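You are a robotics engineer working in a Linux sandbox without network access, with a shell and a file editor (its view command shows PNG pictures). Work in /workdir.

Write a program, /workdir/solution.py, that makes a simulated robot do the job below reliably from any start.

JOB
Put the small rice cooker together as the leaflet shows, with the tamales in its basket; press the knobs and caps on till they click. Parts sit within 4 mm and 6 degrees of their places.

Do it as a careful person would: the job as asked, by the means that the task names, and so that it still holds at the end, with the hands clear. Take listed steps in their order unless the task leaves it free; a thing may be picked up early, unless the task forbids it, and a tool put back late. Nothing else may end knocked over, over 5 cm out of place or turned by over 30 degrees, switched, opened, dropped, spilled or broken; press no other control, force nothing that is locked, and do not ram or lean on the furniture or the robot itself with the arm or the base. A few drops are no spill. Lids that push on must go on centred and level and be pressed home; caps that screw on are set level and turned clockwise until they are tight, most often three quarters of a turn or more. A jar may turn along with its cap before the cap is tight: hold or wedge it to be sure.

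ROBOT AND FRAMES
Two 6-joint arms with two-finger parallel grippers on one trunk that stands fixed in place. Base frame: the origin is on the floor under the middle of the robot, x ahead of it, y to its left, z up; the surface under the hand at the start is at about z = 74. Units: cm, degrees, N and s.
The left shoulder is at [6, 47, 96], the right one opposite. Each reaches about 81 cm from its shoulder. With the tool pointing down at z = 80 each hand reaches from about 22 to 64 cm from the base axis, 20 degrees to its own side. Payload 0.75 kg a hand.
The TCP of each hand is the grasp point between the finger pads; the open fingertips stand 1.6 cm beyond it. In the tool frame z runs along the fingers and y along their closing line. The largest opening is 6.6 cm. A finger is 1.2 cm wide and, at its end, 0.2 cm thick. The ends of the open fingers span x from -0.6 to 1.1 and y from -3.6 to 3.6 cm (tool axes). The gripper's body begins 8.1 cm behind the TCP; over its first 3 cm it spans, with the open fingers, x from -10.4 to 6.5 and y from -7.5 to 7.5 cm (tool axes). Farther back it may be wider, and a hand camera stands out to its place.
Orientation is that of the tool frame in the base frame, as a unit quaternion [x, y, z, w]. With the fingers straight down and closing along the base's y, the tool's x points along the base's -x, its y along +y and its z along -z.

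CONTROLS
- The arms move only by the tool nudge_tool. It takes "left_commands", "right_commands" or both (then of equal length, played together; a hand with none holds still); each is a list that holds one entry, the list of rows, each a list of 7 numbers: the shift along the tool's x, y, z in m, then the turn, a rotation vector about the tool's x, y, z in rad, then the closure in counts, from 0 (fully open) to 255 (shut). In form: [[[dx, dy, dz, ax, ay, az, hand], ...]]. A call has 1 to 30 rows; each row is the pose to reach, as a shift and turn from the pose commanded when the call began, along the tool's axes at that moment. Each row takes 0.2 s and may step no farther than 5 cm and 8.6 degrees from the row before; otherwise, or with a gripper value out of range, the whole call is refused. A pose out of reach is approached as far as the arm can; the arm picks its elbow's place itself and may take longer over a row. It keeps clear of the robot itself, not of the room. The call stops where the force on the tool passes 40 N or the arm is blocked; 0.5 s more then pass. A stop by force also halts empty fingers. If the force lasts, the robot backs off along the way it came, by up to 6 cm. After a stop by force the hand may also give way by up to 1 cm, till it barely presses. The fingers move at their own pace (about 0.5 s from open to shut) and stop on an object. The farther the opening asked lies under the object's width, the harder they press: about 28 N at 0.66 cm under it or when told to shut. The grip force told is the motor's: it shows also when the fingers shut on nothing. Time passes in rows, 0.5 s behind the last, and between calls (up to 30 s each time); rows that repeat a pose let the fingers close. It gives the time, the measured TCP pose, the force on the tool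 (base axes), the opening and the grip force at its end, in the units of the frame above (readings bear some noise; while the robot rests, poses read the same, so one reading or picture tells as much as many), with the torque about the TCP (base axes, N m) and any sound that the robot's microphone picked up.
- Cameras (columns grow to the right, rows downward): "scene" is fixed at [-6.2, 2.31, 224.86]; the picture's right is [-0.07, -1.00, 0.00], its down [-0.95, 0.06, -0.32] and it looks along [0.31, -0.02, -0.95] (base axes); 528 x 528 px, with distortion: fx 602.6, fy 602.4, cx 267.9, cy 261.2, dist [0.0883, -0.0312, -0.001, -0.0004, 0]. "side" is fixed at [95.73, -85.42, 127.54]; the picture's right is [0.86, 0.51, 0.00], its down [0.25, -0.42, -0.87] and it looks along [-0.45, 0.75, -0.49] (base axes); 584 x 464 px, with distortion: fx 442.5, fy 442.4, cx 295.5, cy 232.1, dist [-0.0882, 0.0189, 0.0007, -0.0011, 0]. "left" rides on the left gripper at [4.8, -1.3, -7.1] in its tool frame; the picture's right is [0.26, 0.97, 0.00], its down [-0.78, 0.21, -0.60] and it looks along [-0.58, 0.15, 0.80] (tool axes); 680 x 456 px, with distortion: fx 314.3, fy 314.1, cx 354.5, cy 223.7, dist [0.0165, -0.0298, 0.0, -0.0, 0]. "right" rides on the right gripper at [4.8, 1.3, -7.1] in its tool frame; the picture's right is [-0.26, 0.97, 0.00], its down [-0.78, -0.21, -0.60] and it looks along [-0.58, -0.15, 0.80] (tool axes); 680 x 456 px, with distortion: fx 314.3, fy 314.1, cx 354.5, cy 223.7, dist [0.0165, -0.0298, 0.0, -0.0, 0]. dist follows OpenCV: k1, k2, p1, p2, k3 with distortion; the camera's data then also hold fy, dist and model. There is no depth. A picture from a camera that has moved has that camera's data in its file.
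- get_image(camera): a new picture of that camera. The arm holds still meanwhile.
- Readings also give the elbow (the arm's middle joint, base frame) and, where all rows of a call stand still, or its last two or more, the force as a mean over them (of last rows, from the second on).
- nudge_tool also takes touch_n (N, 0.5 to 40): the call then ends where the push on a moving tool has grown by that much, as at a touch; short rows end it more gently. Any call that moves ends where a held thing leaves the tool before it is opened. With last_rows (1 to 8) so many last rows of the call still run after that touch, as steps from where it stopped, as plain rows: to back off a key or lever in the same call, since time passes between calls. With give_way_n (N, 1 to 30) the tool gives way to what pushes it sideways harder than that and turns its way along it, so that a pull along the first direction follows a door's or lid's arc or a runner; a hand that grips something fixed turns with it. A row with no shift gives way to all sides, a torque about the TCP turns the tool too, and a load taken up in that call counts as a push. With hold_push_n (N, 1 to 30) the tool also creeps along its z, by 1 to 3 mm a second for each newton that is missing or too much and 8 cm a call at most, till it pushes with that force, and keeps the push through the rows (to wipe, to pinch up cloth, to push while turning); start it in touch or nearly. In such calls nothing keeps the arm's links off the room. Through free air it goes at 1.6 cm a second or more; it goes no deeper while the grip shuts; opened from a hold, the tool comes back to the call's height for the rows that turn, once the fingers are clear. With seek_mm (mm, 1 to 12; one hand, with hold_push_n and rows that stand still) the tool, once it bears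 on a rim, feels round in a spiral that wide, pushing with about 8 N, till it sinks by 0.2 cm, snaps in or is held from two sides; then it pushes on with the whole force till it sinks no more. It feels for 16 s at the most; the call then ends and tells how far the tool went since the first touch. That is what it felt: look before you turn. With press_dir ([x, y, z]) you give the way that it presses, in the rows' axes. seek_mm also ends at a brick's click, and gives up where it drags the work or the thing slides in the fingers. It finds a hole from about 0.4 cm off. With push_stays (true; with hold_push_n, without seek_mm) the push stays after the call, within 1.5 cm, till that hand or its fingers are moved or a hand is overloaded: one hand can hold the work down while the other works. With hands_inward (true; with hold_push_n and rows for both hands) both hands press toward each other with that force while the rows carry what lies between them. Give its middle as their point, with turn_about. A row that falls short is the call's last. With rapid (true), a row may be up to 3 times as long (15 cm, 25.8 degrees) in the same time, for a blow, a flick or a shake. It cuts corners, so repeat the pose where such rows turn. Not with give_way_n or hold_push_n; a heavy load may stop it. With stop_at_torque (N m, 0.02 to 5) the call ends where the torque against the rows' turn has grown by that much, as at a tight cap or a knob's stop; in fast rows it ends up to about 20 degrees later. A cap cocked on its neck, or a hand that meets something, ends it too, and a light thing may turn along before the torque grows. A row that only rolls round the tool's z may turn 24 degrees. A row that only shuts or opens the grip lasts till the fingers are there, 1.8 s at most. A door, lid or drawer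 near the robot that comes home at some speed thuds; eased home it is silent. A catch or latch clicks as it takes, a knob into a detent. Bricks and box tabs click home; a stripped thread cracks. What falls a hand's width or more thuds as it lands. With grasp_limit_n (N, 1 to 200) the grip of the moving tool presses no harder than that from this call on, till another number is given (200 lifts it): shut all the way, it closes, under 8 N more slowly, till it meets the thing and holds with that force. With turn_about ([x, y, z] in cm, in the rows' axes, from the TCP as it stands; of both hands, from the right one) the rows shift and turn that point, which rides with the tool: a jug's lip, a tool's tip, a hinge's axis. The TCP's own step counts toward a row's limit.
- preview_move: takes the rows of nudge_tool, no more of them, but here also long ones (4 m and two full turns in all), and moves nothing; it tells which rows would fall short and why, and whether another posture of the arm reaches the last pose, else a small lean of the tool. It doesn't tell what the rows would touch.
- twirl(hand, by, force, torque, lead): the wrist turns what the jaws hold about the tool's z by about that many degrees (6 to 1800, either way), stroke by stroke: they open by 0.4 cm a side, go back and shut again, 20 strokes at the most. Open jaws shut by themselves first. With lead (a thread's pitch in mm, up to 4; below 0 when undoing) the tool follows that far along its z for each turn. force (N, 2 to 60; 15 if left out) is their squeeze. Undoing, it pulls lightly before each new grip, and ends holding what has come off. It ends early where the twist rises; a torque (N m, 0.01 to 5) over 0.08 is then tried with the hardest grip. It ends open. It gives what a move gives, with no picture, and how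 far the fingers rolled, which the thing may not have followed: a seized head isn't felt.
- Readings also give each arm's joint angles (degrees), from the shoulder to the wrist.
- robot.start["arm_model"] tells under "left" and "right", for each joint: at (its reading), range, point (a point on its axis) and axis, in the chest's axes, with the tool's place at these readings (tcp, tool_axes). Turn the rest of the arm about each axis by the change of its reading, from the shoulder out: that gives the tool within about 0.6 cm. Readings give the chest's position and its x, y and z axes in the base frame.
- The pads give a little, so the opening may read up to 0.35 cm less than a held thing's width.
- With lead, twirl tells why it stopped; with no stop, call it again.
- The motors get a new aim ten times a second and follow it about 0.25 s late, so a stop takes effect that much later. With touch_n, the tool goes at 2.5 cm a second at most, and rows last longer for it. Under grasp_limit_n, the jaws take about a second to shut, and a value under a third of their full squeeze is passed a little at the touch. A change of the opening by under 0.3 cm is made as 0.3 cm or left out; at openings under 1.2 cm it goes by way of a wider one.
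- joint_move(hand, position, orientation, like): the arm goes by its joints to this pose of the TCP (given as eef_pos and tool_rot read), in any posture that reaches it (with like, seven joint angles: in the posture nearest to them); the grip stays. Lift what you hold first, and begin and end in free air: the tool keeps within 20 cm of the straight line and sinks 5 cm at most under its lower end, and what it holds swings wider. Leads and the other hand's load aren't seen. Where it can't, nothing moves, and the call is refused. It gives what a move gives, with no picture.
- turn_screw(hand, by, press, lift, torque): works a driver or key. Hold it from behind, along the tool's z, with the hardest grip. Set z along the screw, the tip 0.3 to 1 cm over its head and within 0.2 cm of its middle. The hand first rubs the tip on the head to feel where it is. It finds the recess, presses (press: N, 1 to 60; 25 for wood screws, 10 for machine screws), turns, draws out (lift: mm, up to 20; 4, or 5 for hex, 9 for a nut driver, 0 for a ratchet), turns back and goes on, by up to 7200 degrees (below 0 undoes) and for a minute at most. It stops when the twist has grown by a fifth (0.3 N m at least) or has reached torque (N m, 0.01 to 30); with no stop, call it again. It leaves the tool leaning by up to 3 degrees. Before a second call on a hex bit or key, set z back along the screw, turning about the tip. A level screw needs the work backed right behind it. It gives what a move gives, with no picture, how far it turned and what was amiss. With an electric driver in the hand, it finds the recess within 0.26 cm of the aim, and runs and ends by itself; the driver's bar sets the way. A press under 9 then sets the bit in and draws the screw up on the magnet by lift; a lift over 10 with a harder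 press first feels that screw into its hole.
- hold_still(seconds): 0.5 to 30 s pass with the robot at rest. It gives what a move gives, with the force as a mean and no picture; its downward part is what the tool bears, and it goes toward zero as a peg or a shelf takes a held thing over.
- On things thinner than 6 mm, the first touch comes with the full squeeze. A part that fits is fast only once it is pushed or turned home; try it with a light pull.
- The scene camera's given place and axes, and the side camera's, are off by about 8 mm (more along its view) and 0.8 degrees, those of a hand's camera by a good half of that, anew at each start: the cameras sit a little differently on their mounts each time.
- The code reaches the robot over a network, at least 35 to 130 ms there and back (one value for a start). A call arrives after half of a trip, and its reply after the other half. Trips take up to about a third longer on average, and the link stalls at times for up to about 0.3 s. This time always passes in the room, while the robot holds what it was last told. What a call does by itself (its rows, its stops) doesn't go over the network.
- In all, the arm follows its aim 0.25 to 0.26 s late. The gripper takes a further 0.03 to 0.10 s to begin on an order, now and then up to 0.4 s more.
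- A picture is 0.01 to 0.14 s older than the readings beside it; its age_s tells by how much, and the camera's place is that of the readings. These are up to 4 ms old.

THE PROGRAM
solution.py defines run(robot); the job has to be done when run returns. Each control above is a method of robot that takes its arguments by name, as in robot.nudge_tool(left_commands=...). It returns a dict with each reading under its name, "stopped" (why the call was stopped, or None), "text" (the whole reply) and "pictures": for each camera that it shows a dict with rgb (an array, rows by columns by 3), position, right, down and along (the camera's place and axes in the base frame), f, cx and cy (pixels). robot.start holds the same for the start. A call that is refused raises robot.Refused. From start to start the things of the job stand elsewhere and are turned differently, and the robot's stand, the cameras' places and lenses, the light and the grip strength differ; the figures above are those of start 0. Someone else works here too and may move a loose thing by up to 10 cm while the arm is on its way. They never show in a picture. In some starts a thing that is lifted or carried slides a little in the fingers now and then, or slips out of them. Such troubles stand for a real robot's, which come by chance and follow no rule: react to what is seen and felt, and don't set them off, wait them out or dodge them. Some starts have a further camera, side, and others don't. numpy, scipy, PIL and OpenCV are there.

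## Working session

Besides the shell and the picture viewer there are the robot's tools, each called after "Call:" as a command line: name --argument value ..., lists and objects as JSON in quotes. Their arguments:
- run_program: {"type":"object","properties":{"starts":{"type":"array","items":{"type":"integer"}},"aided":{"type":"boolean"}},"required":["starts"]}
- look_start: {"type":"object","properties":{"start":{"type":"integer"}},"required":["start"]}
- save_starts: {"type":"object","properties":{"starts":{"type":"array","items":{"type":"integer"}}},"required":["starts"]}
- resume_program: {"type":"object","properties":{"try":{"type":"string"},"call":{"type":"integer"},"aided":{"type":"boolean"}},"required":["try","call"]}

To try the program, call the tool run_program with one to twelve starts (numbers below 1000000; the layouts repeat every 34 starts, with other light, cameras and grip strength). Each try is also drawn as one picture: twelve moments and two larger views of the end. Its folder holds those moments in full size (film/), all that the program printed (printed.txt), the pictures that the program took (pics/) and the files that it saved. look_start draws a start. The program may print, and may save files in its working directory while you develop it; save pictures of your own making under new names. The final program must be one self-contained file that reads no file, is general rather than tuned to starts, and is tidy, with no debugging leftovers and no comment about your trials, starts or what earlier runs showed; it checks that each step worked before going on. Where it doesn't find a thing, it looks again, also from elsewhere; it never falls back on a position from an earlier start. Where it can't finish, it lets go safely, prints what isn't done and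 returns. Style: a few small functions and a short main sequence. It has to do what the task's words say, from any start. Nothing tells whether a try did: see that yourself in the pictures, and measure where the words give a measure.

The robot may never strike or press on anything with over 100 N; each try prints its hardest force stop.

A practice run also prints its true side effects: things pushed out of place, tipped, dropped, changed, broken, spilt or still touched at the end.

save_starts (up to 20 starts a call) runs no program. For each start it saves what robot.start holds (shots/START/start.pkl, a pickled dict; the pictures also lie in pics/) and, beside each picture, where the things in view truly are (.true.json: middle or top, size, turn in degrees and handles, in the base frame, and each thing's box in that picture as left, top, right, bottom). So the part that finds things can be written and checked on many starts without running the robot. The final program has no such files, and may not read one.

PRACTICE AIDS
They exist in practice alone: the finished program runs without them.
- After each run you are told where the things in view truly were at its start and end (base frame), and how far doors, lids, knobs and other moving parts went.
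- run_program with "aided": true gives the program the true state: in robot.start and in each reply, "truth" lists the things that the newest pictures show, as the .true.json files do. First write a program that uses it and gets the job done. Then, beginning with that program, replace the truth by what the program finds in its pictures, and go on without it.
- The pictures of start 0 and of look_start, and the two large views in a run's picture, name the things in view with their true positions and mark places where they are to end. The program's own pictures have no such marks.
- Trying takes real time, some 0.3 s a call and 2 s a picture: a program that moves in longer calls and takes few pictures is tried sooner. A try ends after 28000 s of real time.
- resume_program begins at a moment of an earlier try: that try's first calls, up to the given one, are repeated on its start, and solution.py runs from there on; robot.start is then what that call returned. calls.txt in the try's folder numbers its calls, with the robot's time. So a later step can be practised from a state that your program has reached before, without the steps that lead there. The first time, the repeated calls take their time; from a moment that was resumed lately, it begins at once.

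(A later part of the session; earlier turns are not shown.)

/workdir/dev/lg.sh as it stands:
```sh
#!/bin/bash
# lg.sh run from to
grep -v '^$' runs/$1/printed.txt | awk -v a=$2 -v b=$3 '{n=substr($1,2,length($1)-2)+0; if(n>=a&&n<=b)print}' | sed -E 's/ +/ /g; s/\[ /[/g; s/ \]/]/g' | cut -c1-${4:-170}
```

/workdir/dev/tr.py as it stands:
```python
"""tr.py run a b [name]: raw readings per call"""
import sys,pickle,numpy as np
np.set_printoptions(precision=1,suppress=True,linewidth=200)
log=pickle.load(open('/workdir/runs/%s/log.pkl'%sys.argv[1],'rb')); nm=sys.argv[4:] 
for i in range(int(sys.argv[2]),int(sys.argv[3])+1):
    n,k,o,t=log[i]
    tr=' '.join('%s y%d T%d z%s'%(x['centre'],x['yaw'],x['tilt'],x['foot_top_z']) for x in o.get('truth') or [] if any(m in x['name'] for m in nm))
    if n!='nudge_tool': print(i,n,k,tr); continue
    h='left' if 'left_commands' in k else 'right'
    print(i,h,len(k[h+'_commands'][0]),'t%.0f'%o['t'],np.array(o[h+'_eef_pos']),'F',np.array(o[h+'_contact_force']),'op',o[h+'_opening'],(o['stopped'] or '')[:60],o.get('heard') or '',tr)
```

Call:
run_program --starts '[2,7,10,17,40,38,15,32]' --aided true

```text
start 2: the program ran to its end; ended at 759 s after 479 calls; force stops 0; side effects: none; picture: runs/017_start2/film.png
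truly, at the start (base frame, cm): small cooker body middle [37.5, 2.2, 79.7], turned 2.0 degrees; small inner pot middle [50.4, 27.0, 79.1], turned -90.0 degrees; steamer basket middle [50.2, -21.2, 76.9], turned -90.0 degrees; tamale middle [28.1, 23.5, 75.5], turned -90.0 degrees; tamale middle [33.2, 23.5, 75.5], turned -90.0 degrees; tamale middle [38.3, 23.5, 75.5], turned -90.0 degrees; inner lid middle [31.7, -41.3, 77.0], turned 88.0 degrees; outer lid middle [35.0, 40.4, 76.4], turned -90.0 degrees; float valve middle [59.4, 56.9, 75.3], turned -89.0 degrees; drip cup middle [47.2, -34.1, 76.8], turned 176.0 degrees; paddle holder middle [55.1, 3.0, 77.0], turned -108.0 degrees; rice paddle middle [45.2, -51.5, 82.5], turned 27.0 degrees; lid knob middle [57.2, 41.9, 75.5], turned 52.0 degrees; vent cap middle [27.6, -23.9, 75.2], turned 117.0 degrees; timer knob middle [36.9, -22.7, 75.3], turned -118.0 degrees; button cap middle [50.1, 38.8, 75.2], turned -49.0 degrees
truly, at the end (base frame, cm): small cooker body middle [41.0, 4.7, 79.7], turned -38.0 degrees; small inner pot middle [42.8, 6.7, 82.7], turned -125.0 degrees; steamer basket middle [42.8, 6.7, 89.1], turned -38.0 degrees; tamale middle [42.7, 6.5, 89.0], turned 142.0 degrees; tamale middle [45.3, 9.8, 89.0], turned 143.0 degrees; tamale middle [40.2, 3.4, 89.0], turned 142.0 degrees; inner lid middle [42.9, 6.6, 93.5], turned -161.0 degrees; outer lid middle [42.8, 6.6, 93.1], turned -42.0 degrees; float valve middle [38.8, 10.3, 93.6], turned 47.0 degrees; drip cup middle [30.2, 5.9, 81.6], turned 128.0 degrees; paddle holder middle [44.9, -5.7, 80.9], turned -105.0 degrees; rice paddle middle [44.9, -5.8, 86.9], turned -158.0 degrees; lid knob middle [42.9, 6.6, 96.2], turned 15.0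 degrees; vent cap middle [46.9, 2.9, 94.4], turned 57.0 degrees; timer knob middle [32.8, -1.9, 78.9], turned -96.0 degrees; button cap middle [36.9, -5.0, 78.8], turned 14.0 degrees

start 7: the program ran to its end; ended at 845 s after 531 calls; force stops 0; side effects: none; picture: runs/017_start7/film.png
truly, at the start (base frame, cm): small cooker body middle [45.3, -3.4, 79.7], turned 1.0 degrees; small inner pot middle [55.4, 22.0, 79.1], turned -90.0 degrees; steamer basket middle [55.2, -26.2, 76.9], turned -90.0 degrees; tamale middle [30.7, 17.5, 75.5], turned 20.0 degrees; tamale middle [38.2, 18.5, 75.5], turned -90.0 degrees; tamale middle [43.3, 18.5, 75.5], turned -90.0 degrees; inner lid middle [38.5, -48.3, 77.0], turned -103.0 degrees; outer lid middle [40.0, 35.4, 76.4], turned -90.0 degrees; float valve middle [62.6, 0.9, 75.3], turned 132.0 degrees; drip cup middle [29.1, -28.1, 76.4], turned -150.0 degrees; paddle holder middle [29.6, 4.8, 77.0], turned -108.0 degrees; rice paddle middle [69.3, -22.9, 82.5], turned -163.0 degrees; lid knob middle [59.4, 51.3, 75.1], turned -21.0 degrees; vent cap middle [60.3, -6.1, 74.8], turned 105.0 degrees; timer knob middle [38.2, -30.0, 75.3], turned 74.0 degrees; button cap middle [39.2, 52.7, 74.8], turned -110.0 degrees
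truly, at the end (base frame, cm): small cooker body middle [42.0, -3.3, 79.7], turned -79.0 degrees; small inner pot middle [44.5, -3.0, 82.7], turned -166.0 degrees; steamer basket middle [44.4, -3.0, 89.1], turned -78.0 degrees; tamale middle [44.4, -3.1, 89.0], turned -78.0 degrees; tamale middle [40.4, -3.9, 89.0], turned -80.0 degrees; inner lid middle [44.3, -2.9, 93.5], turned -170.0 degrees; outer lid middle [44.3, -2.8, 93.1], turned -79.0 degrees; float valve middle [43.4, 2.6, 93.6], turned 114.0 degrees; drip cup middle [34.5, 4.6, 81.6], turned 122.0 degrees; paddle holder middle [38.2, -13.8, 80.9], turned -115.0 degrees; rice paddle middle [38.3, -13.9, 86.9], turned -31.0 degrees; lid knob middle [44.3, -2.9, 96.2], turned -149.0 degrees; vent cap middle [45.4, -8.2, 94.4], turned 35.0 degrees; timer knob middle [31.5, -2.9, 78.9], turned -6.0 degrees; button cap middle [32.5, -8.0, 78.8], turned 135.0 degrees; lid mat middle [47.4, -33.0, 75.9], turned -90.0 degrees

start 10: the program ran to its end; ended at 808 s after 504 calls; force stops 0; side effects: none; picture: runs/017_start10/film.png
truly, at the start (base frame, cm): small cooker body middle [49.6, 3.2, 79.7], turned -172.0 degrees; small inner pot middle [55.4, 27.0, 79.1], turned -90.0 degrees; steamer basket middle [55.2, -21.2, 76.9], turned -90.0 degrees; tamale middle [33.1, 23.5, 75.5], turned -90.0 degrees; tamale middle [38.2, 23.5, 75.5], turned -90.0 degrees; tamale middle [43.3, 23.5, 75.5], turned -90.0 degrees; inner lid middle [35.5, -35.7, 77.0], turned 95.0 degrees; outer lid middle [40.0, 40.4, 76.4], turned -90.0 degrees; float valve middle [58.7, 56.9, 75.3], turned 135.0 degrees; drip cup middle [37.4, -14.9, 76.8], turned -14.0 degrees; paddle holder middle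 [30.9, -4.9, 77.0], turned -156.0 degrees; rice paddle middle [69.9, -19.0, 82.5], turned -154.0 degrees; lid knob middle [52.0, 54.7, 75.1], turned 46.0 degrees; vent cap middle [53.9, -46.1, 74.8], turned -141.0 degrees; timer knob middle [31.3, -14.2, 75.3], turned 56.0 degrees; button cap middle [61.4, 40.4, 75.2], turned 177.0 degrees
truly, at the end (base frame, cm): small cooker body middle [46.1, 4.0, 79.7], turned -87.0 degrees; small inner pot middle [48.8, 4.1, 82.7], turned 180.0 degrees; steamer basket middle [48.8, 4.0, 89.1], turned -87.0 degrees; tamale middle [53.1, 4.2, 89.0], turned -87.0 degrees; tamale middle [48.8, 3.8, 89.0], turned -87.0 degrees; tamale middle [44.5, 3.8, 89.0], turned -88.0 degrees; inner lid middle [48.6, 4.1, 93.5], turned 59.0 degrees; outer lid middle [48.7, 4.1, 93.1], turned -87.0 degrees; float valve middle [48.4, 9.5, 93.6], turned 47.0 degrees; drip cup middle [40.0, 12.7, 81.6], turned -61.0 degrees; paddle holder middle [41.0, -5.9, 80.9], turned 123.0 degrees; rice paddle middle [41.1, -5.9, 86.9], turned -39.0 degrees; lid knob middle [48.6, 4.1, 96.2], turned -120.0 degrees; vent cap middle [49.0, -1.4, 94.4], turned 154.0 degrees; timer knob middle [35.8, 5.9, 78.9], turned 69.0 degrees; button cap middle [36.1, 0.7, 78.8], turned -169.0 degrees

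start 17: the program ran to its end; ended at 1150 s after 708 calls; force stops 2, the hardest at 47 N; side effects: none; picture: runs/017_start17/film.png
truly, at the start (base frame, cm): small cooker body middle [50.4, 9.3, 79.7], turned 91.0 degrees; small inner pot middle [57.3, 31.5, 79.1], turned -89.0 degrees; steamer basket middle [55.2, -16.2, 76.9], turned -90.0 degrees; tamale middle [35.1, 27.7, 75.5], turned -89.0 degrees; tamale middle [40.2, 27.7, 75.5], turned -89.0 degrees; tamale middle [45.3, 27.8, 75.5], turned -89.0 degrees; inner lid middle [36.1, -36.5, 77.0], turned 179.0 degrees; outer lid middle [41.7, 44.7, 76.4], turned -89.0 degrees; float valve middle [59.4, 41.4, 75.7], turned -150.0 degrees; drip cup middle [29.9, -16.6, 76.6], turned 128.0 degrees; paddle holder middle [31.6, 17.3, 77.0], turned 131.0 degrees; rice paddle middle [70.3, -38.3, 82.5], turned 146.0 degrees; lid knob middle [60.8, 55.1, 75.4], turned 133.0 degrees; vent cap middle [52.3, -47.5, 74.8], turned -27.0 degrees; timer knob middle [32.2, 9.9, 74.9], turned -119.0 degrees; button cap middle [54.9, 44.3, 75.2], turned -89.0 degrees
truly, at the end (base frame, cm): small cooker body middle [45.1, 8.0, 79.7], turned -38.0 degrees; small inner pot middle [47.0, 10.0, 82.7], turned -126.0 degrees; steamer basket middle [47.0, 10.1, 89.1], turned -39.0 degrees; tamale middle [44.2, 6.8, 89.0], turned 142.0 degrees; tamale middle [49.4, 13.2, 89.0], turned -38.0 degrees; inner lid middle [46.8, 10.1, 93.5], turned -59.0 degrees; outer lid middle [46.8, 10.1, 93.1], turned -39.0 degrees; float valve middle [42.5, 13.5, 93.6], turned 176.0 degrees; drip cup middle [34.4, 9.0, 81.6], turned 24.0 degrees; paddle holder middle [49.0, -2.4, 80.9], turned 165.0 degrees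; rice paddle middle [49.0, -2.4, 86.9], turned -169.0 degrees; lid knob middle [46.8, 10.1, 96.2], turned -66.0 degrees; vent cap middle [51.1, 6.7, 94.4], turned 103.0 degrees; timer knob middle [36.9, 1.4, 78.9], turned -53.0 degrees; button cap middle [41.0, -1.8, 78.8], turned -7.0 degrees; pot mat middle [49.2, 38.4, 74.7], turned -89.0 degrees

start 40: the program ran to its end; ended at 872 s after 543 calls; force stops 0; side effects: none; picture: runs/017_start40/film.png
truly, at the start (base frame, cm): small cooker body middle [51.2, 4.1, 79.7], turned 93.0 degrees; small inner pot middle [55.4, 27.0, 79.1], turned -90.0 degrees; steamer basket middle [62.2, -21.3, 76.9], turned -96.0 degrees; tamale middle [33.1, 23.5, 75.5], turned -90.0 degrees; tamale middle [32.6, 12.5, 75.1], turned 72.0 degrees; tamale middle [43.3, 23.5, 75.5], turned -90.0 degrees; inner lid middle [36.3, -35.8, 77.0], turned 57.0 degrees; outer lid middle [40.0, 40.4, 76.4], turned -90.0 degrees; float valve middle [62.3, 55.4, 75.3], turned 113.0 degrees; drip cup middle [29.3, -13.7, 76.6], turned -71.0 degrees; paddle holder middle [42.7, -18.9, 77.4], turned 158.0 degrees; rice paddle middle [69.8, -48.4, 82.5], turned -120.0 degrees; lid knob middle [63.7, 40.7, 75.5], turned 162.0 degrees; vent cap middle [56.0, -46.1, 74.8], turned 64.0 degrees; timer knob middle [48.6, -16.1, 75.3], turned 3.0 degrees; button cap middle [43.2, 53.1, 74.8], turned -35.0 degrees
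truly, at the end (base frame, cm): small cooker body middle [45.0, 1.9, 79.7], turned -51.0 degrees; small inner pot middle [47.0, 3.6, 82.7], turned -139.0 degrees; steamer basket middle [47.1, 3.7, 89.1], turned -51.0 degrees; tamale middle [47.0, 3.6, 89.0], turned -50.0 degrees; tamale middle [50.4, 6.1, 89.0], turned 130.0 degrees; tamale middle [43.9, 0.8, 89.0], turned -50.0 degrees; inner lid middle [47.2, 3.7, 93.5], turned 6.0 degrees; outer lid middle [47.2, 3.8, 93.1], turned -48.0 degrees; float valve middle [43.4, 7.8, 93.6], turned 64.0 degrees; drip cup middle [34.6, 5.3, 81.6], turned -52.0 degrees; paddle holder middle [46.4, -9.2, 80.9], turned 99.0 degrees; rice paddle middle [46.4, -9.2, 86.9], turned -3.0 degrees; lid knob middle [47.2, 3.7, 96.2], turned 111.0 degrees; vent cap middle [50.9, -0.2, 94.4], turned 17.0 degrees; timer knob middle [35.5, -2.7, 78.9], turned -157.0 degrees; button cap middle [38.8, -6.7, 78.8], turned -136.0 degrees

start 38: the program ran to its end; ended at 859 s after 556 calls; force stops 0; side effects: none; picture: runs/017_start38/film.png
truly, at the start (base frame, cm): small cooker body middle [57.4, 4.3, 79.7], turned -91.0 degrees; small inner pot middle [65.4, 27.0, 79.1], turned -90.0 degrees; steamer basket middle [67.9, -25.4, 76.9], turned -93.0 degrees; tamale middle [43.1, 23.5, 75.5], turned -90.0 degrees; tamale middle [48.2, 23.5, 75.5], turned -90.0 degrees; tamale middle [53.3, 23.5, 75.5], turned -90.0 degrees; inner lid middle [46.9, -41.2, 77.0], turned 172.0 degrees; outer lid middle [50.0, 40.4, 76.4], turned -90.0 degrees; float valve middle [59.0, 56.5, 75.3], turned 179.0 degrees; drip cup middle [38.8, -21.6, 76.4], turned -138.0 degrees; paddle holder middle [40.8, 0.0, 77.0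], turned -166.0 degrees; rice paddle middle [67.7, -46.8, 82.9], turned 54.0 degrees; lid knob middle [68.9, 54.5, 75.1], turned 43.0 degrees; vent cap middle [74.7, -39.5, 75.2], turned 137.0 degrees; timer knob middle [40.1, -6.2, 74.9], turned 74.0 degrees; button cap middle [39.5, 15.5, 74.8], turned 12.0 degrees
truly, at the end (base frame, cm): small cooker body middle [54.2, 8.5, 79.7], turned -92.0 degrees; small inner pot middle [56.9, 8.4, 82.7], turned -153.0 degrees; steamer basket middle [56.9, 8.4, 89.1], turned -92.0 degrees; tamale middle [52.7, 8.5, 89.0], turned -92.0 degrees; tamale middle [61.1, 8.1, 89.0], turned -91.0 degrees; tamale middle [56.9, 8.5, 89.0], turned -92.0 degrees; inner lid middle [56.9, 8.5, 93.5], turned -61.0 degrees; outer lid middle [56.9, 8.5, 93.1], turned -95.0 degrees; float valve middle [57.4, 14.0, 93.6], turned 128.0 degrees; drip cup middle [48.8, 17.9, 81.6], turned -131.0 degrees; paddle holder middle [48.2, -0.8, 80.9], turned 131.0 degrees; rice paddle middle [48.2, -0.8, 86.9], turned 136.0 degrees; lid knob middle [56.9, 8.5, 96.2], turned -49.0 degrees; vent cap middle [56.4, 3.1, 94.4], turned -135.0 degrees; timer knob middle [44.1, 11.4, 78.9], turned -18.0 degrees; button cap middle [43.9, 6.2, 78.8], turned -40.0 degrees

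start 15: the program ran to its end; ended at 811 s after 517 calls; force stops 0; side effects: none; picture: runs/017_start15/film.png
truly, at the start (base frame, cm): small cooker body middle [44.9, -4.2, 79.7], turned -89.0 degrees; small inner pot middle [54.1, 19.5, 79.1], turned -91.0 degrees; steamer basket middle [53.2, -28.7, 76.9], turned -87.0 degrees; tamale middle [31.8, 16.3, 75.5], turned -91.0 degrees; tamale middle [28.5, -2.2, 75.1], turned -98.0 degrees; tamale middle [38.3, 14.7, 75.5], turned 109.0 degrees; inner lid middle [38.3, -43.1, 77.0], turned -87.0 degrees; outer lid middle [38.9, 33.1, 76.4], turned -91.0 degrees; float valve middle [62.4, 53.8, 75.3], turned 71.0 degrees; drip cup middle [32.2, -30.4, 76.8], turned -87.0 degrees; paddle holder middle [38.6, -25.7, 77.4], turned -87.0 degrees; rice paddle middle [66.6, -58.1, 74.9], turned 38.0 degrees; lid knob middle [52.2, 42.8, 75.4], turned 56.0 degrees; vent cap middle [54.3, -40.4, 75.2], turned -50.0 degrees; timer knob middle [29.0, -10.8, 74.9], turned -15.0 degrees; button cap middle [57.6, 32.7, 75.2], turned -93.0 degrees
truly, at the end (base frame, cm): small cooker body middle [44.9, -4.2, 79.7], turned -89.0 degrees; small inner pot middle [47.7, -4.3, 82.7], turned -28.0 degrees; steamer basket middle [47.6, -4.3, 89.1], turned 91.0 degrees; tamale middle [43.4, -4.4, 89.0], turned -89.0 degrees; tamale middle [51.9, -4.0, 89.0], turned -91.0 degrees; tamale middle [47.5, -4.3, 89.0], turned 91.0 degrees; inner lid middle [47.5, -4.3, 93.5], turned -135.0 degrees; outer lid middle [47.6, -4.3, 93.1], turned -90.0 degrees; float valve middle [47.5, 1.3, 93.6], turned -20.0 degrees; drip cup middle [38.9, 4.8, 81.6], turned -56.0 degrees; paddle holder middle [39.5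, -13.9, 80.9], turned -178.0 degrees; rice paddle middle [39.5, -13.9, 86.9], turned 140.0 degrees; lid knob middle [47.5, -4.3, 96.2], turned 47.0 degrees; vent cap middle [47.6, -9.8, 94.4], turned -137.0 degrees; timer knob middle [34.6, -2.0, 78.9], turned -25.0 degrees; button cap middle [34.8, -7.2, 78.8], turned -81.0 degrees

start 32: the program ran to its end; ended at 833 s after 485 calls; force stops 0; side effects: none; picture: runs/017_start32/film.png
truly, at the start (base frame, cm): small cooker body middle [48.5, -1.3, 79.7], turned -90.0 degrees; small inner pot middle [55.1, 21.0, 79.1], turned -91.0 degrees; steamer basket middle [53.8, -25.7, 76.9], turned -87.0 degrees; tamale middle [31.5, 19.8, 75.5], turned -71.0 degrees; tamale middle [60.4, 33.3, 75.5], turned 144.0 degrees; tamale middle [30.4, -10.2, 75.1], turned 107.0 degrees; inner lid middle [47.1, -47.2, 77.0], turned -7.0 degrees; outer lid middle [39.9, 34.6, 76.4], turned -91.0 degrees; float valve middle [47.3, 47.0, 75.3], turned 76.0 degrees; drip cup middle [29.3, -37.4, 76.7], turned 110.0 degrees; paddle holder middle [40.2, -33.5, 77.4], turned 54.0 degrees; rice paddle middle [72.7, -44.2, 74.9], turned -82.0 degrees; lid knob middle [62.0, 41.4, 75.5], turned -155.0 degrees; vent cap middle [70.7, -53.6, 74.8], turned 156.0 degrees; timer knob middle [39.7, -27.8, 75.3], turned 9.0 degrees; button cap middle [52.6, 53.3, 74.8], turned -124.0 degrees
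truly, at the end (base frame, cm): small cooker body middle [48.4, -1.3, 79.7], turned -90.0 degrees; small inner pot middle [51.1, -1.3, 82.7], turned 179.0 degrees; steamer basket middle [51.0, -1.4, 89.1], turned -90.0 degrees; tamale middle [51.0, -1.4, 89.0], turned -89.0 degrees; tamale middle [55.3, -1.4, 89.0], turned 90.0 degrees; inner lid middle [50.9, -1.4, 93.5], turned 113.0 degrees; outer lid middle [50.9, -1.3, 93.1], turned -90.0 degrees; float valve middle [50.9, 4.1, 93.6], turned -15.0 degrees; drip cup middle [42.7, 7.9, 81.6], turned 1.0 degrees; paddle holder middle [42.8, -10.8, 80.9], turned -36.0 degrees; rice paddle middle [42.8, -10.7, 86.9], turned -41.0 degrees; lid knob middle [50.9, -1.4, 96.2], turned 115.0 degrees; vent cap middle [51.0, -6.8, 94.4], turned 168.0 degrees; timer knob middle [38.2, 1.1, 78.9], turned 38.0 degrees; button cap middle [38.3, -4.1, 78.8], turned 146.0 degrees; pot mat middle [47.2, 28.1, 74.7], turned -91.0 degrees
```

```bash
cd /workdir; python dev/score.py 017; for s in 2 7 10 17 40 38 15 32; do echo == $s; grep -E 'TROUBLE|ALL DONE|Trace|stand|search' runs/017_start$s/printed.txt | cut -c1-150; done; dev/lg.sh 017_start17 37 100 | grep -E 'plan|drag|grip|inspect'; dev/lg.sh 017_start38 37 80 | grep -E 'plan|drag|grip|inspect'
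```

```text
10   15 
15   15 
17   15 ta1 3.3 ta0 2.8
2    15 ta1 2.7 oud 1.0/-4 pae 1.0/12
32   15 
38   15 oud 0.0/-3
40   15 ta1 2.7 ta1 2.5 oud 1.0/3
7    15 
== 2
[37] stand [41.67  6.52] -42.0 []
ALL DONE ['outer lid']
== 7
[37] stand [45.79 -4.25] -89.0 []
ALL DONE []
== 10
[37] stand [49.07  5.05] -82.0 []
[40] TROUBLE the body is not where it was
[53] search body 2 0.71
[53] stand [49.74  4.38] -84.0 []
ALL DONE []
== 17
[37] stand [46.57  6.46] -44.0 []
[82] TROUBLE the left arm was stopped: stopped in row 5 (left hand): the force on the tool passed its limit at 43 N (the readings are from after the s
[102] TROUBLE the body is not where it was
[129] TROUBLE the body is not where it was
[155] TROUBLE the body is not where it was
[197] TROUBLE the body is not where it was
[223] TROUBLE the body is not where it was
ALL DONE []
== 40
[37] stand [46.91  4.3 ] -57.0 []
ALL DONE []
== 38
[37] stand [56.73  8.79] -91.0 []
[486] TROUBLE the drip cup is not where it was
[494] search drip cup 2 0.62
ALL DONE []
== 15
ALL DONE []
== 32
[415] TROUBLE the paddle stands otherwise than was thought
ALL DONE []
[37] plan body left 0.0 (array([47., 6.]), np.float64(-44.0)) tilt 20.0 lean 0.0 -4.0 -8.0
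[43] grip 1.44 28.1 [0.18 0.01 0.01] [-8.2, 9.3, 0.3]
[44] drag 0.11 [0.11 0.13 -0.16] [9.0, -11.2, -1.9] 1.47
[45] drag 0.22 [-0.05 0.1 -0.11] [4.5, -7.6, -4.6] 1.61
[46] drag 0.33 [0.09 0.03 -0.06] [6.8, -9.6, -3.1] 1.75
[47] drag 0.44 [0.13 0.18 -0.03] [5.7, -6.6, -4.4] 1.85
[48] drag 0.56 [0.19 0.23 0.03] [5.2, -2.2, -3.1] 1.96
[49] drag 0.67 [0.2 0.07 0.08] [-5.2, 8.8, 3.4] 2.06
[50] drag 0.78 [0.2 -0.05 0.12] [-7.1, 9.1, 0.6] 2.17
[51] drag 0.89 [0.27 -0.01 0.14] [-7.2, 8.9, 0.9] 2.24
[52] drag 1.0 [0.14 -0.08 0.15] [-10.1, 10.1, 3.5] 2.24
[61] inspect body 0.49/0.39 | err [0. 0. 0.] T0 dy0
[61] plan timer knob left 0.0 True tilt 20.0 lean 0.0 -0.0 -0.0
[69] grip 2.59 27.8 [0.02 0.22 -0.27] [-2.3, 5.0, 4.5]
[90] plan timer knob right 0.0 True tilt 20.0 lean 0.0 -0.0 -0.0
[97] grip 2.55 27.9 [0.24 -0.12 0.08] [-1.3, -1.1, 3.6]
[37] plan body left 0.02 (array([57., 9.]), np.float64(-91.0)) tilt 30.0 lean 0.0 -4.0 -0.2
[46] grip 1.5 33.0 [0.12 0.01 -0.05] [-3.5, 4.3, 3.0]
[47] drag 0.33 [-0.1 -0.31 -0.16] [16.0, -14.0, -4.6] 1.5
[48] drag 0.67 [-0.29 -0.1 -0.18] [12.9, -12.9, -4.9] 1.5
[49] drag 1.0 [-0.14 -0.02 -0.17] [12.4, -11.3, -5.4] 1.5
[58] inspect body 0.73/0.51 | err [0. 0. 0.] T0 dy0
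[58] plan timer knob right 0.1 True tilt 40.0 lean 0.0 0.0 0.3
[66] grip 2.58 33.2 [0.23 -0.01 0.04] [-3.3, -2.7, 2.2]
```

```bash
cd /workdir; python dev/tr.py 017_start17 43 54 body | cut -c1-200; dev/lg.sh 017_start17 53 135 170 | grep -v drag; ls runs/017_start17/d0[5-9]* runs/017_start17/d1[0-1]*
```

```text
43 left 2 t94 [45.   1.2 85. ] F [-8.2  9.3  0.3] op 1.44   [50.4, 9.3, 79.7] y91 T0 z[74.0, 85.5]
44 left 14 t98 [43.   1.9 85. ] F [  9.  -11.2  -1.9] op 1.47   [49.5, 9.1, 79.7] y82 T0 z[74.0, 85.5]
45 left 13 t101 [41.  3. 85.] F [ 4.5 -7.6 -4.6] op 1.61   [48.8, 8.7, 79.7] y71 T0 z[74.0, 85.5]
46 left 12 t104 [39.7  4.4 85. ] F [ 6.8 -9.6 -3.1] op 1.75   [48.4, 8.6, 79.7] y61 T0 z[74.0, 85.5]
47 left 12 t107 [38.8  6.3 85. ] F [ 5.7 -6.6 -4.4] op 1.85   [48.2, 8.6, 79.8] y50 T0 z[74.0, 85.5]
48 left 12 t110 [38.5  8.3 85.1] F [ 5.2 -2.2 -3.1] op 1.96   [48.2, 8.5, 79.7] y37 T0 z[74.0, 85.5]
49 left 13 t113 [38.8 10.  85.1] F [-5.2  8.8  3.4] op 2.06   [48.2, 8.1, 79.7] y25 T0 z[74.0, 85.5]
50 left 12 t116 [39.5 11.6 85.1] F [-7.1  9.1  0.6] op 2.17   [48.4, 7.7, 79.7] y14 T0 z[74.0, 85.5]
51 left 12 t119 [40.9 13.  85.2] F [-7.2  8.9  0.9] op 2.24   [48.5, 7.1, 79.7] y0 T0 z[74.0, 85.5]
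52 left 11 t122 [42.4 13.9 85.2] F [-10.1  10.1   3.5] op 2.24   [48.3, 6.3, 79.7] y-14 T0 z[74.0, 85.5]
53 left 2 t123 [42.  13.5 85. ] F [-6.3  4.4  2. ] op 3.64   [48.3, 6.3, 79.7] y-14 T0 z[74.0, 85.5]
54 left 9 t125 [43.4 14.1 89.5] F [-1.1  0.4 -4.7] op 3.64   [48.3, 6.3, 79.7] y-14 T0 z[74.0, 85.5]
[54] checkpoint 54 t=125
[61] inspect body 0.49/0.39 | err [0. 0. 0.] T0 dy0
[61] checkpoint 61 t=135
[61] plan timer knob left 0.0 True tilt 20.0 lean 0.0 -0.0 -0.0
[66] pick timer knob 0.57/0.58 | err [0.07 0.01 -0.03] T0
[68] pick timer knob 0.64/0.38 | err [0.06 0. -0.03] T0
[69] grip 2.59 27.8 [0.02 0.22 -0.27] [-2.3, 5.0, 4.5]
[71] held timer knob 0.58/0.12 | err [-0.05 -0.05 -0.02] T1 hand [-0.03 0.01 -0.06] [0. 0.1 -0.]
[74] cooker body 0.36 263
[74] held timer knob 0.56/0.15 | err [0.05 -0.05 -0.05] T1 hand [-0.02 0.01 -0.09] [0.1 0.2 -0.]
[74] over timer knob 0.00/0.15 off [0.33 -0.33 4.25] t1.2 y0.0 | err [0.05 -0.05 -0.05] T1 z8.4 hand [-0.02 0.01 -0.09] [0.1 0.2 -0.]
[76] cooker body 0.34 262
[76] held timer knob 0.59/0.13 | err [0.08 -0.03 -0.1] T3 hand [-0.05 0.02 -0.17] [0.1 0.3 -0.]
[76] over timer knob 0.00/0.13 off [0.67 -0.13 4.2] t2.3 y0.0 | err [0.08 -0.03 -0.1] T3 z8.3 hand [-0.05 0.02 -0.17] [0.1 0.3 -0.]
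[79] peck [-0.11 -0.37 1.43] of 0.7800000000000142 F 19.6 [-5.6, -2.6, 33.7]
[82] TROUBLE the left arm was stopped: stopped in row 5 (left hand): the force on the tool passed its limit at 43 N (the readings are from after the stop); the commanded 
[86] held timer knob 0.09/0.00 | err [-0.6 -3.43 -2.75] T8 hand [-0.05 0.02 -0.17] [0.1 0.3 -0.]
[90] checkpoint 90 t=182
[90] plan timer knob right 0.0 True tilt 20.0 lean 0.0 -0.0 -0.0
[94] pick timer knob 0.60/0.53 | err [-1.56 -1.97 -0.04] T0
[96] pick timer knob 0.58/0.13 | err [-1.57 -2.17 -0.05] T0
[97] grip 2.55 27.9 [0.24 -0.12 0.08] [-1.3, -1.1, 3.6]
[99] held timer knob 0.52/0.11 | err [-1.59 -2.09 -0.01] T1 hand [-0.09 0. 0.] [0. 0. -0.]
[102] cooker body 0.13 244
[102] TROUBLE the body is not where it was
[107] held timer knob 0.55/0.61 | err [-1.91 -2.04 -0.07] T0 hand [-0.1 -0. 0.03] [0. 0.1 -0.]
[116] inspect body 0.52/0.42 | err [0. 0. 0.] T0 dy0
[116] checkpoint 116 t=220
[116] plan timer knob right 0.82 True tilt 40.0 lean 0.0 0.0 -0.3
[120] pick timer knob 0.57/0.43 | err [0.02 0.01 0.08] T0
[123] pick timer knob 0.58/0.33 | err [0.04 -0.02 0.02] T0
[124] grip 2.59 28.0 [0.03 0.11 -0.] [-0.8, -3.8, 4.5]
[126] held timer knob 0.56/0.30 | err [0.12 0.02 0.01] T0 hand [-0.04 -0.01 -0.02] [0. -0. -0.]
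[129] cooker body 0.27 199
[129] TROUBLE the body is not where it was
[134] held timer knob 0.38/0.19 | err [0.01 0.03 -0.] T1 hand [-0.03 -0. 0.] [0. -0. -0.]
runs/017_start17/d061_inspect.jpg
runs/017_start17/d066_pick.jpg
runs/017_start17/d068_pick.jpg
runs/017_start17/d071_held.jpg
runs/017_start17/d074_held.jpg
runs/017_start17/d074_over.jpg
runs/017_start17/d076_held.jpg
runs/017_start17/d076_over.jpg
runs/017_start17/d086_held.jpg
runs/017_start17/d094_pick.jpg
runs/017_start17/d096_pick.jpg
runs/017_start17/d099_held.jpg
runs/017_start17/d107_held.jpg
runs/017_start17/d116_inspect.jpg
```

```bash
cd /workdir; dev/lg.sh 017_start2 440 480 190 | grep -v cooker; echo; dev/lg.sh 017_start2 250 345 170 | grep -E 'outer lid' | grep -v cooker;  python dev/score.py 017 2 "outer lid" | tail -20; for s in 2 7 10 40; do dev/lg.sh 017_start$s 37 90 | grep -E 'plan body|drag 1.0|inspect body'; done
```

```text
[441] peck [0.04 0. 2.74] of 3.18 F 1.0 [1.5, 1.6, 2.7]
[442] down drip cup 0.00 off [-0.08 0.06 0.05] t0.4 y0.0 hand [0.05 -0.01 -0.03] [-0.1 -0.2 0.]
[445] placed drip cup 0.66/0.41 off [-0.01 0.05 0.03] t0.2 y0.0 | err [0.19 -0.07 0.02] T0 z5.2
[445] final drip cup 0.11 off [-0.01 0.04 0.] t0.0 y0.0 | err [0.19 -0.06 -0.01] T0 z5.2
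[445] checkpoint 445 t=708
[445] plan paddle right 0.25 True tilt 50.0 lean 0.0 -0.0 -0.0
[449] rolls [0.54 0.54 0.53 0.41 0.38 0.38 0.32 0.32 0.32]
[449] pick paddle 0.54/0.02 | err [0.28 0.27 -0.02] T0 dy-0
[452] rolls [0.55 0.45 0.45 0.44 0.53 0.35 0.35 0.35 0.36 0.37 0.36]
[452] pick paddle 0.55/0.02 | err [0.31 0.26 -0.03] T0 dy3
[453] grip 1.63 26.4 [0.13 0.14 0.08] [-1.5, -0.5, 4.3]
[455] rolls [0.63 0.6 0.54 0.57 0.51]
[455] held paddle 0.62/0.00 | err [0.35 0.26 -0.] T1 dy3 hand [-0. -0.01 0.02] [0.3 -0.2 -0.3]
[461] rolls [0.55 0.57 0.48 0.46 0.48 0.55 0.46 0.46 0.46]
[461] held paddle 0.58/0.25 | err [0.05 0.09 -0.02] T1 dy-12 hand [-0.01 -0.01 0.03] [0.3 -0.3 -0.3]
[461] over paddle 0.00/0.25 off [-0.02 0.06 8.33] t0.3 y14.1 | err [-0.14 0.12 -0.07] T1 dy-12 z8.8 hand [-0.01 -0.01 0.03] [0.3 -0.3 -0.3]
[464] rolls [0.54 0.52 0.52 0.49 0.5 0.49 0.51]
[464] held paddle 0.53/0.22 | err [0. 0.13 -0.08] T1 dy-12 hand [-0.03 -0.01 0.06] [0.2 -0.2 -0.2]
[464] over paddle 0.00/0.22 off [-0.05 0.04 6.88] t0.3 y0.3 | err [-0.19 0.16 -0.12] T1 dy-12 z7.4 hand [-0.03 -0.01 0.06] [0.2 -0.2 -0.2]
[467] peck [-0.02 0.03 5.18] of 5.65 F 2.2 [-1.8, -2.0, 2.1]
[468] down paddle 0.00 off [-0.15 0.04 0.04] t0.1 y0.2 hand [-0.03 -0.01 0.06] [0.2 -0.2 -0.2]
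[470] rolls [0.49 0.47 0.49 0.45 0.46 0.45 0.48 0.41 0.48 0.44 0.43 0.44 0.43 0.44 0.43]
[470] held paddle 0.47/0.16 | err [0.08 0.14 -0.13] T1 dy-12 hand [-0.04 -0.01 0.08] [0.2 -0.2 -0.2]
[470] over paddle 0.00/0.16 off [-0.06 0.03 0.03] t0.1 y0.1 | err [0.04 0.05 -0.07] T1 dy-12 z0.5 hand [-0.04 -0.01 0.08] [0.2 -0.2 -0.2]
[474] rolls [0.61 0.57 0.6 0.39 0.4 0.38 0.6]
[474] placed paddle 0.59/0.48 off [-0.02 0.03 -0.04] t0.6 y0.1 | err [-0.05 0. -0.14] T0 dy-12 z0.5
[474] final paddle 0.21 off [-0.01 0.04 -0.03] t0.7 y0.4 | err [-0.04 -0. -0.13] T0 dy-13 z0.5
[474] checkpoint 474 t=753

[299] plan outer lid left 0.09 True tilt 10.0 lean 0.0 0.0 0.2
[303] pick outer lid 0.72/0.22 | err [-0.21 -0.1 -0.86] T0 dy-0
[305] pick outer lid 0.72/0.23 | err [-0.21 -0.09 -0.85] T0 dy-0
[308] held outer lid 0.70/0.17 | err [-0.19 -0.01 -0.81] T1 dy-0 hand [0. 0. -0.] [-0. -0.1 0.1]
[313] held outer lid 0.64/0.36 | err [0.08 0.02 -0.81] T1 dy0 hand [0.02 -0. 0.] [-0.1 -0. -0.1]
[313] over outer lid 0.00/0.36 off [0.11 -0.17 7.12] t0.6 y0.2 | err [0.06 0.02 -0.78] T1 dy0 z7.2 hand [0.02 -0. 0.] [-0.1 -0. -0.1]
[316] held outer lid 0.64/0.38 | err [-0. 0.02 -0.8] T0 dy-0 hand [0.03 -0. -0.] [-0.1 -0.1 -0.2]
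[316] over outer lid 0.00/0.38 off [-0.11 -0.14 4.93] t0.5 y0.1 | err [-0. 0.06 -0.77] T0 dy-0 z5.0 hand [0.03 -0. -0.] [-0.1 -0.1 -0.2]
[320] down outer lid 0.00 off [0.04 0.11 -0.02] t0.5 y0.1 hand [0.03 -0. -0.] [-0.1 -0.1 -0.2]
[322] held outer lid 0.66/0.32 | err [0. 0.05 -0.84] T0 dy-1 hand [0.04 -0. -0.] [0. 0.1 -0.2]
[322] over outer lid 0.00/0.32 off [0. 0.09 -0.01] t0.3 y0.1 | err [-0. 0.08 -0.81] T0 dy-1 z0.1 hand [0.04 -0. -0.] [0. 0.1 -0.2]
[328] placed outer lid 0.66/0.47 off [0. 0.08 -0.] t0.0 y0.3 | err [0. 0.08 -0.8] T0 dy-1 z0.2
[328] final outer lid 0.15 off [0. 0.06 -0.] t0.1 y0.3 | err [0. 0.05 -0.8] T0 dy-1 z0.2
318 ouid(0.1 -0.1 2.4|0 T0)
319 ouid(0.1 -0.0 1.6|0 T0)
320 ouid(0.0 0.0 -0.0|1 T0)
346 ouid(0.0 0.0 0.1|0 T3)
347 ouid(-0.1 -0.1 -0.0|-3 T1)
348 ouid(0.0 0.0 0.1|-1 T3)
349 ouid(0.1 -0.0 -0.0|-2 T0)
367 ouid(0.1 -0.1 -0.0|0 T1)
368 ouid(0.0 0.0 -0.0|0 T0)
370 ouid(0.1 -0.1 -0.0|0 T0)
371 ouid(0.1 -0.1 -0.0|-1 T2)
372 ouid(0.0 0.0 0.1|-2 T3)
374 ouid(0.0 0.0 -0.0|-2 T0)
375 ouid(0.0 0.0 -0.0|-4 T0)
394 ouid(-0.1 0.1 -0.0|-4 T0)
395 ouid(0.0 0.0 -0.0|-4 T0)
397 ouid(-0.1 -0.1 -0.0|-4 T0)
2    15 ta1 2.7 oud 1.0/-4 pae 1.0/12
[37] plan body left 0.0 (array([42., 7.]), np.float64(-42.0)) tilt 20.0 lean 0.0 -4.0 -8.0
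[47] drag 1.0 [0.12 -0.06 -0.06] [-6.8, 6.5, -3.7] 1.47
[56] inspect body 0.69/0.45 | err [0. 0. 0.] T0 dy0
[37] plan body right 0.0 (array([46., -4.]), np.float64(-89.0)) tilt 20.0 lean 0.0 -4.0 4.2
[49] drag 1.0 [0.12 -0.01 0.02] [-7.8, -7.8, -4.9] 1.66
[58] inspect body 0.71/0.51 | err [0. 0. 0.] T0 dy0
[37] plan body left 0.0 (array([49., 5.]), np.float64(-82.0)) tilt 20.0 lean 0.0 -4.0 6.5
[47] inspect body 0.11/0.15 | err [0. 0. 0.] T0 dy0
[53] plan body left 0.23 (array([50., 4.]), np.float64(-84.0)) tilt 40.0 lean 0.0 -4.1 -5.2
[68] drag 1.0 [0.05 -0.22 -0.05] [-6.4, 11.8, 1.5] 1.42
[77] inspect body 0.75/0.46 | err [0. 0. 0.] T0 dy0
[37] plan body left 0.29 (array([47., 4.]), np.float64(-57.0)) tilt 30.0 lean 0.0 -4.0 4.1
[55] drag 1.0 [-0.01 -0.02 0.03] [-13.8, 8.3, -3.2] 1.5
[64] inspect body 0.74/0.48 | err [0. 0. 0.] T0 dy0
```

```bash
cd /workdir; dev/lg.sh 017_start2 338 400 150 | grep -v 'cooker body'; python dev/tr.py 017_start2 344 351 "outer lid" | cut -c1-170;  python dev/tr.py 017_start2 365 377 "outer lid" | cut -c1-170; python dev/score.py 017 38 "outer lid" | tail -12;  python dev/score.py 017 40 "outer lid" | tail -12
```

```text
[341] cooker outer lid 0.66 120
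[341] held float valve 0.51/0.47 | err [0.05 -0.28 -0.17] T5 hand [0.09 0.03 -0.01] [-0.2 0.4 0.1]
[341] over float valve 0.00/0.47 off [-0.19 0.05 3.37] t1.0 y0.0 | err [0.04 -0.32 0.67] T5 z4.6 hand [0.09 0.03 -0.01] [-0.2 0.4 0.1]
[343] cooker outer lid 0.65 116
[343] held float valve 0.57/0.45 | err [0.03 -0.27 -0.09] T3 hand [0.11 0.03 -0.03] [-0.3 1. 0.2]
[343] over float valve 0.00/0.45 off [-0.02 -0.04 2.54] t0.3 y0.0 | err [0.03 -0.31 0.74] T3 z3.7 hand [0.11 0.03 -0.03] [-0.3 1. 0.2]
[346] peck [-0.05 0.06 0.84] of 1.22 F 3.7 [7.6, -3.0, 14.3]
[347] down float valve 0.00 off [-0.08 -0.12 -0.12] t0.2 y0.0 hand [0.11 0.03 -0.03] [-0.3 1. 0.2]
[350] cooker outer lid 0.63 158
[350] placed float valve 0.68/0.70 off [0.05 0.05 -0.11] t0.3 y0.0 | err [0.07 -0.19 0.69] T0 z1.1
[350] final float valve 0.34 off [0.04 0.12 -0.01] t0.2 y0.0 | err [0.07 -0.08 0.79] T0 z1.1
[350] checkpoint 350 t=564
[350] plan vent cap right 0.15 True tilt 30.0 lean 0.0 0.0 0.1
[354] pick vent cap 0.61/0.69 | err [0.29 -0.08 -0.02] T0
[356] pick vent cap 0.62/0.63 | err [0.27 -0.05 -0.01] T0
[357] grip 2.78 27.0 [0.08 -0.1 -0.11] [-4.0, -3.9, 7.1]
[359] held vent cap 0.57/0.67 | err [0.25 -0.05 0.01] T1 hand [-0. -0.01 -0.02] [-0. 0.2 0.]
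[362] cooker outer lid 0.6 135
[362] held vent cap 0.61/0.61 | err [-0.15 0.17 -0.09] T0 hand [0.03 -0.01 -0.02] [-0. 0.2 0.]
[362] over vent cap 0.00/0.61 off [-0.37 0.33 3.59] t0.2 y0.0 | err [0. 0.15 0.74] T0 z6.0 hand [0.03 -0.01 -0.02] [-0. 0.2 0.]
[364] cooker outer lid 0.54 116
[364] held vent cap 0.57/0.63 | err [-0.15 0.11 -0.01] T0 hand [0.03 -0.01 -0.02] [-0. 0.3 0.]
[364] over vent cap 0.00/0.63 off [0.11 -0.02 2.37] t0.2 y0.0 | err [0.01 0.09 0.81] T0 z4.8 hand [0.03 -0.01 -0.02] [-0. 0.3 0.]
[367] peck [0.02 0.18 0.88] of 0.9 F -3.0 [1.4, 2.8, 3.4]
[370] peck [-0.05 0.08 0.33] of 0.9 F 3.5 [0.0, 0.9, 3.1]
[371] down vent cap 0.00 off [0.02 0.01 -0.02] t0.2 y0.0 hand [0.03 -0.01 -0.02] [-0. 0.3 0.]
[372] heard snap
[372] push 8 [-0.05 -0.06 -0.22] [1.9, 4.0, 12.2]
[376] cooker outer lid 0.55 102
[376] placed vent cap 0.66/0.76 off [-0.02 -0.07 -0.01] t0.0 y0.0 | err [-0.03 0.12 0.73] T0 z2.4
[376] final vent cap 0.00 off [-0.01 -0.05 -0.] t0.2 y0.0 | err [-0.03 0.11 0.74] T0 z2.4
[376] checkpoint 376 t=605
[376] plan lid knob left 0.0 True tilt 20.0 lean 0.0 0.0 -0.0
[380] pick lid knob 0.58/0.74 | err [-0.31 -0.01 -0.08] T0
[383] pick lid knob 0.62/0.72 | err [-0.33 -0.01 -0.06] T0
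[384] grip 3.65 27.3 [0.08 0.07 -0.01] [-3.1, 0.5, 2.7]
[386] held lid knob 0.56/0.82 | err [-0.3 -0.02 -0.03] T1 hand [-0.01 -0.01 -0.03] [-0.1 -0. 0.]
[389] cooker outer lid 0.62 82
[389] cooker inner lid 0.41 48
[389] held lid knob 0.57/0.75 | err [-0.05 0.13 -0.] T0 hand [-0.01 -0. -0.04] [-0.1 0.1 0.]
[389] over lid knob 0.00/0.75 off [-0.37 -0.16 3.83] t0.3 y0.0 | err [0.04 0.14 0.03] T0 z8.0 hand [-0.01 -0. -0.04] [-0.1 0.1 0.]
[391] cooker outer lid 0.6 76
[391] cooker inner lid 0.34 33
[391] held lid knob 0.53/0.74 | err [-0.06 0.1 -0.] T1 hand [-0.01 -0.01 -0.05] [-0.2 0.3 0.1]
[391] over lid knob 0.00/0.74 off [0.22 0.4 2.23] t0.5 y0.0 | err [0.04 0.12 0.03] T1 z6.3 hand [-0.01 -0.01 -0.05] [-0.2 0.3 0.1]
[394] peck [0.05 -0.01 0.55] of 0.9 F 3.2 [1.4, 0.3, 4.8]
[395] down lid knob 0.00 off [0.03 0.05 0.18] t0.4 y0.0 hand [-0.01 -0.01 -0.05] [-0.2 0.3 0.1]
[396] push 8 [0.04 0.01 0.15] [3.2, -2.7, 15.9]
[397] heard snap
[397] push 15 [0.07 0.03 -0.03] [7.0, -5.8, 21.3]
344 left 6 t557 [38.4  9.9 98.1] F [11.8 -8.3  1. ] op 1.47   [42.8, 6.7, 93.1] y-37 T0 z[91.1, 95.1]
345 left 6 t558 [38.5 10.  97.8] F [ 0.8 -0.5  3.7] op 1.47   [42.8, 6.7, 93.1] y-37 T0 z[91.1, 95.1]
346 left 5 t560 [38.4 10.  96.9] F [ 7.6 -3.  14.3] op 1.47   [42.8, 6.7, 93.2] y-38 T3 z[90.6, 95.7]
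347 left 2 t561 [38.3  9.9 96. ] F [ 2.4 -1.3  5.2] op 1.47   [42.7, 6.7, 93.1] y-41 T1 z[90.9, 95.3]
348 left 2 t562 [38.3  9.9 95.9] F [-6.5  4.1  4.1] op 3.14   [42.9, 6.6, 93.2] y-39 T3 z[90.6, 95.7]
349 left 8 t564 [ 40.6  11.4 100.2] F [-9.1  6.8 -2.5] op 3.17   [43.0, 6.5, 93.1] y-40 T0 z[91.1, 95.1]
350 get_image {'camera': 'left'} [43.0, 6.5, 93.1] y-40 T0 z[91.1, 95.1]
351 left 19 t570 [ 22.2  28.  105.8] F [ 4.  -5.2  3.3] op 3.17   [43.0, 6.5, 93.1] y-40 T0 z[91.1, 95.1]
365 right 5 t589 [46.4  3.6 97.5] F [7.3 9.7 1.6] op 2.78   [43.0, 6.5, 93.1] y-40 T0 z[91.1, 95.1]
366 right 5 t591 [46.5  3.5 97.3] F [-10.2 -13.1  -3. ] op 2.78   [43.0, 6.5, 93.1] y-40 T0 z[91.1, 95.1]
367 right 5 t592 [46.5  3.8 97.1] F [1.4 2.8 3.4] op 2.78   [42.9, 6.5, 93.1] y-38 T1 z[91.0, 95.3]
368 right 7 t594 [46.5  3.6 97.9] F [ 3.7  4.1 -2.5] op 2.78   [42.9, 6.6, 93.1] y-38 T0 z[91.1, 95.1]
369 right 6 t596 [46.4  3.7 97.4] F [2.9 3.2 3.5] op 2.78   [42.9, 6.6, 93.1] y-38 T0 z[91.1, 95.1]
370 right 5 t598 [46.4  3.8 96.5] F [0.  0.9 3.1] op 2.78   [42.9, 6.5, 93.1] y-38 T0 z[91.1, 95.1]
371 right 2 t599 [46.5  3.7 96.2] F [4.7 4.6 6.4] op 2.78   [42.9, 6.5, 93.1] y-39 T2 z[90.9, 95.4]
372 right 5 t600 [46.4  3.6 96. ] F [ 1.9  4.  12.2] op 2.78  snap [42.9, 6.6, 93.2] y-40 T3 z[90.7, 95.6]
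373 right 5 t602 [46.4  3.6 96. ] F [-3.1 -3.1  2.7] op 2.78   [42.9, 6.6, 93.2] y-40 T3 z[90.7, 95.6]
374 right 2 t603 [46.4  3.5 95.8] F [-3.7 -2.8  0.6] op 4.48   [42.9, 6.6, 93.1] y-40 T0 z[91.1, 95.1]
375 right 9 t605 [ 45.    1.6 100.3] F [ 9.9 10.9  1.1] op 4.48   [42.9, 6.6, 93.1] y-42 T0 z[91.1, 95.1]
376 get_image {'camera': 'right'} [42.9, 6.6, 93.1] y-42 T0 z[91.1, 95.1]
377 right 13 t609 [ 22.  -27.7 106.2] F [4.8 6.5 1.9] op 4.48   [42.9, 6.6, 93.1] y-42 T0 z[91.1, 95.1]
372 ouid(-0.1 -0.0 -0.0|6 T0)
383 ouid(0.1 -0.1 -0.0|6 T0)
384 ouid(0.0 0.0 -0.0|6 T0)
386 ouid(0.0 0.0 0.1|6 T0)
389 ouid(0.1 0.0 0.2|0 T0)
390 ouid(-0.0 0.1 -0.0|0 T1)
393 ouid(-0.0 0.1 -0.0|0 T0)
417 ouid(0.0 0.0 0.1|-2 T3)
418 ouid(0.0 0.0 0.1|-3 T3)
419 ouid(-0.1 -0.0 0.2|-3 T3)
420 ouid(0.0 0.0 -0.0|-3 T0)
38   15 oud 0.0/-3
360 ouid(0.1 0.1 -0.0|0 T0)
387 ouid(0.1 0.1 -0.0|2 T0)
409 ouid(0.0 0.0 -0.0|3 T0)
410 ouid(0.0 0.0 -0.0|3 T2)
411 ouid(-0.1 0.1 0.1|2 T3)
412 ouid(-0.1 0.1 -0.0|2 T2)
413 ouid(-0.1 0.1 -0.0|2 T0)
433 ouid(-0.1 -0.0 -0.0|2 T0)
434 ouid(-0.1 0.1 -0.0|2 T0)
522 ouid(0.0 0.0 -0.0|3 T1)
524 ouid(-0.1 0.1 -0.0|3 T0)
40   15 ta1 2.7 ta1 2.5 oud 1.0/3
```

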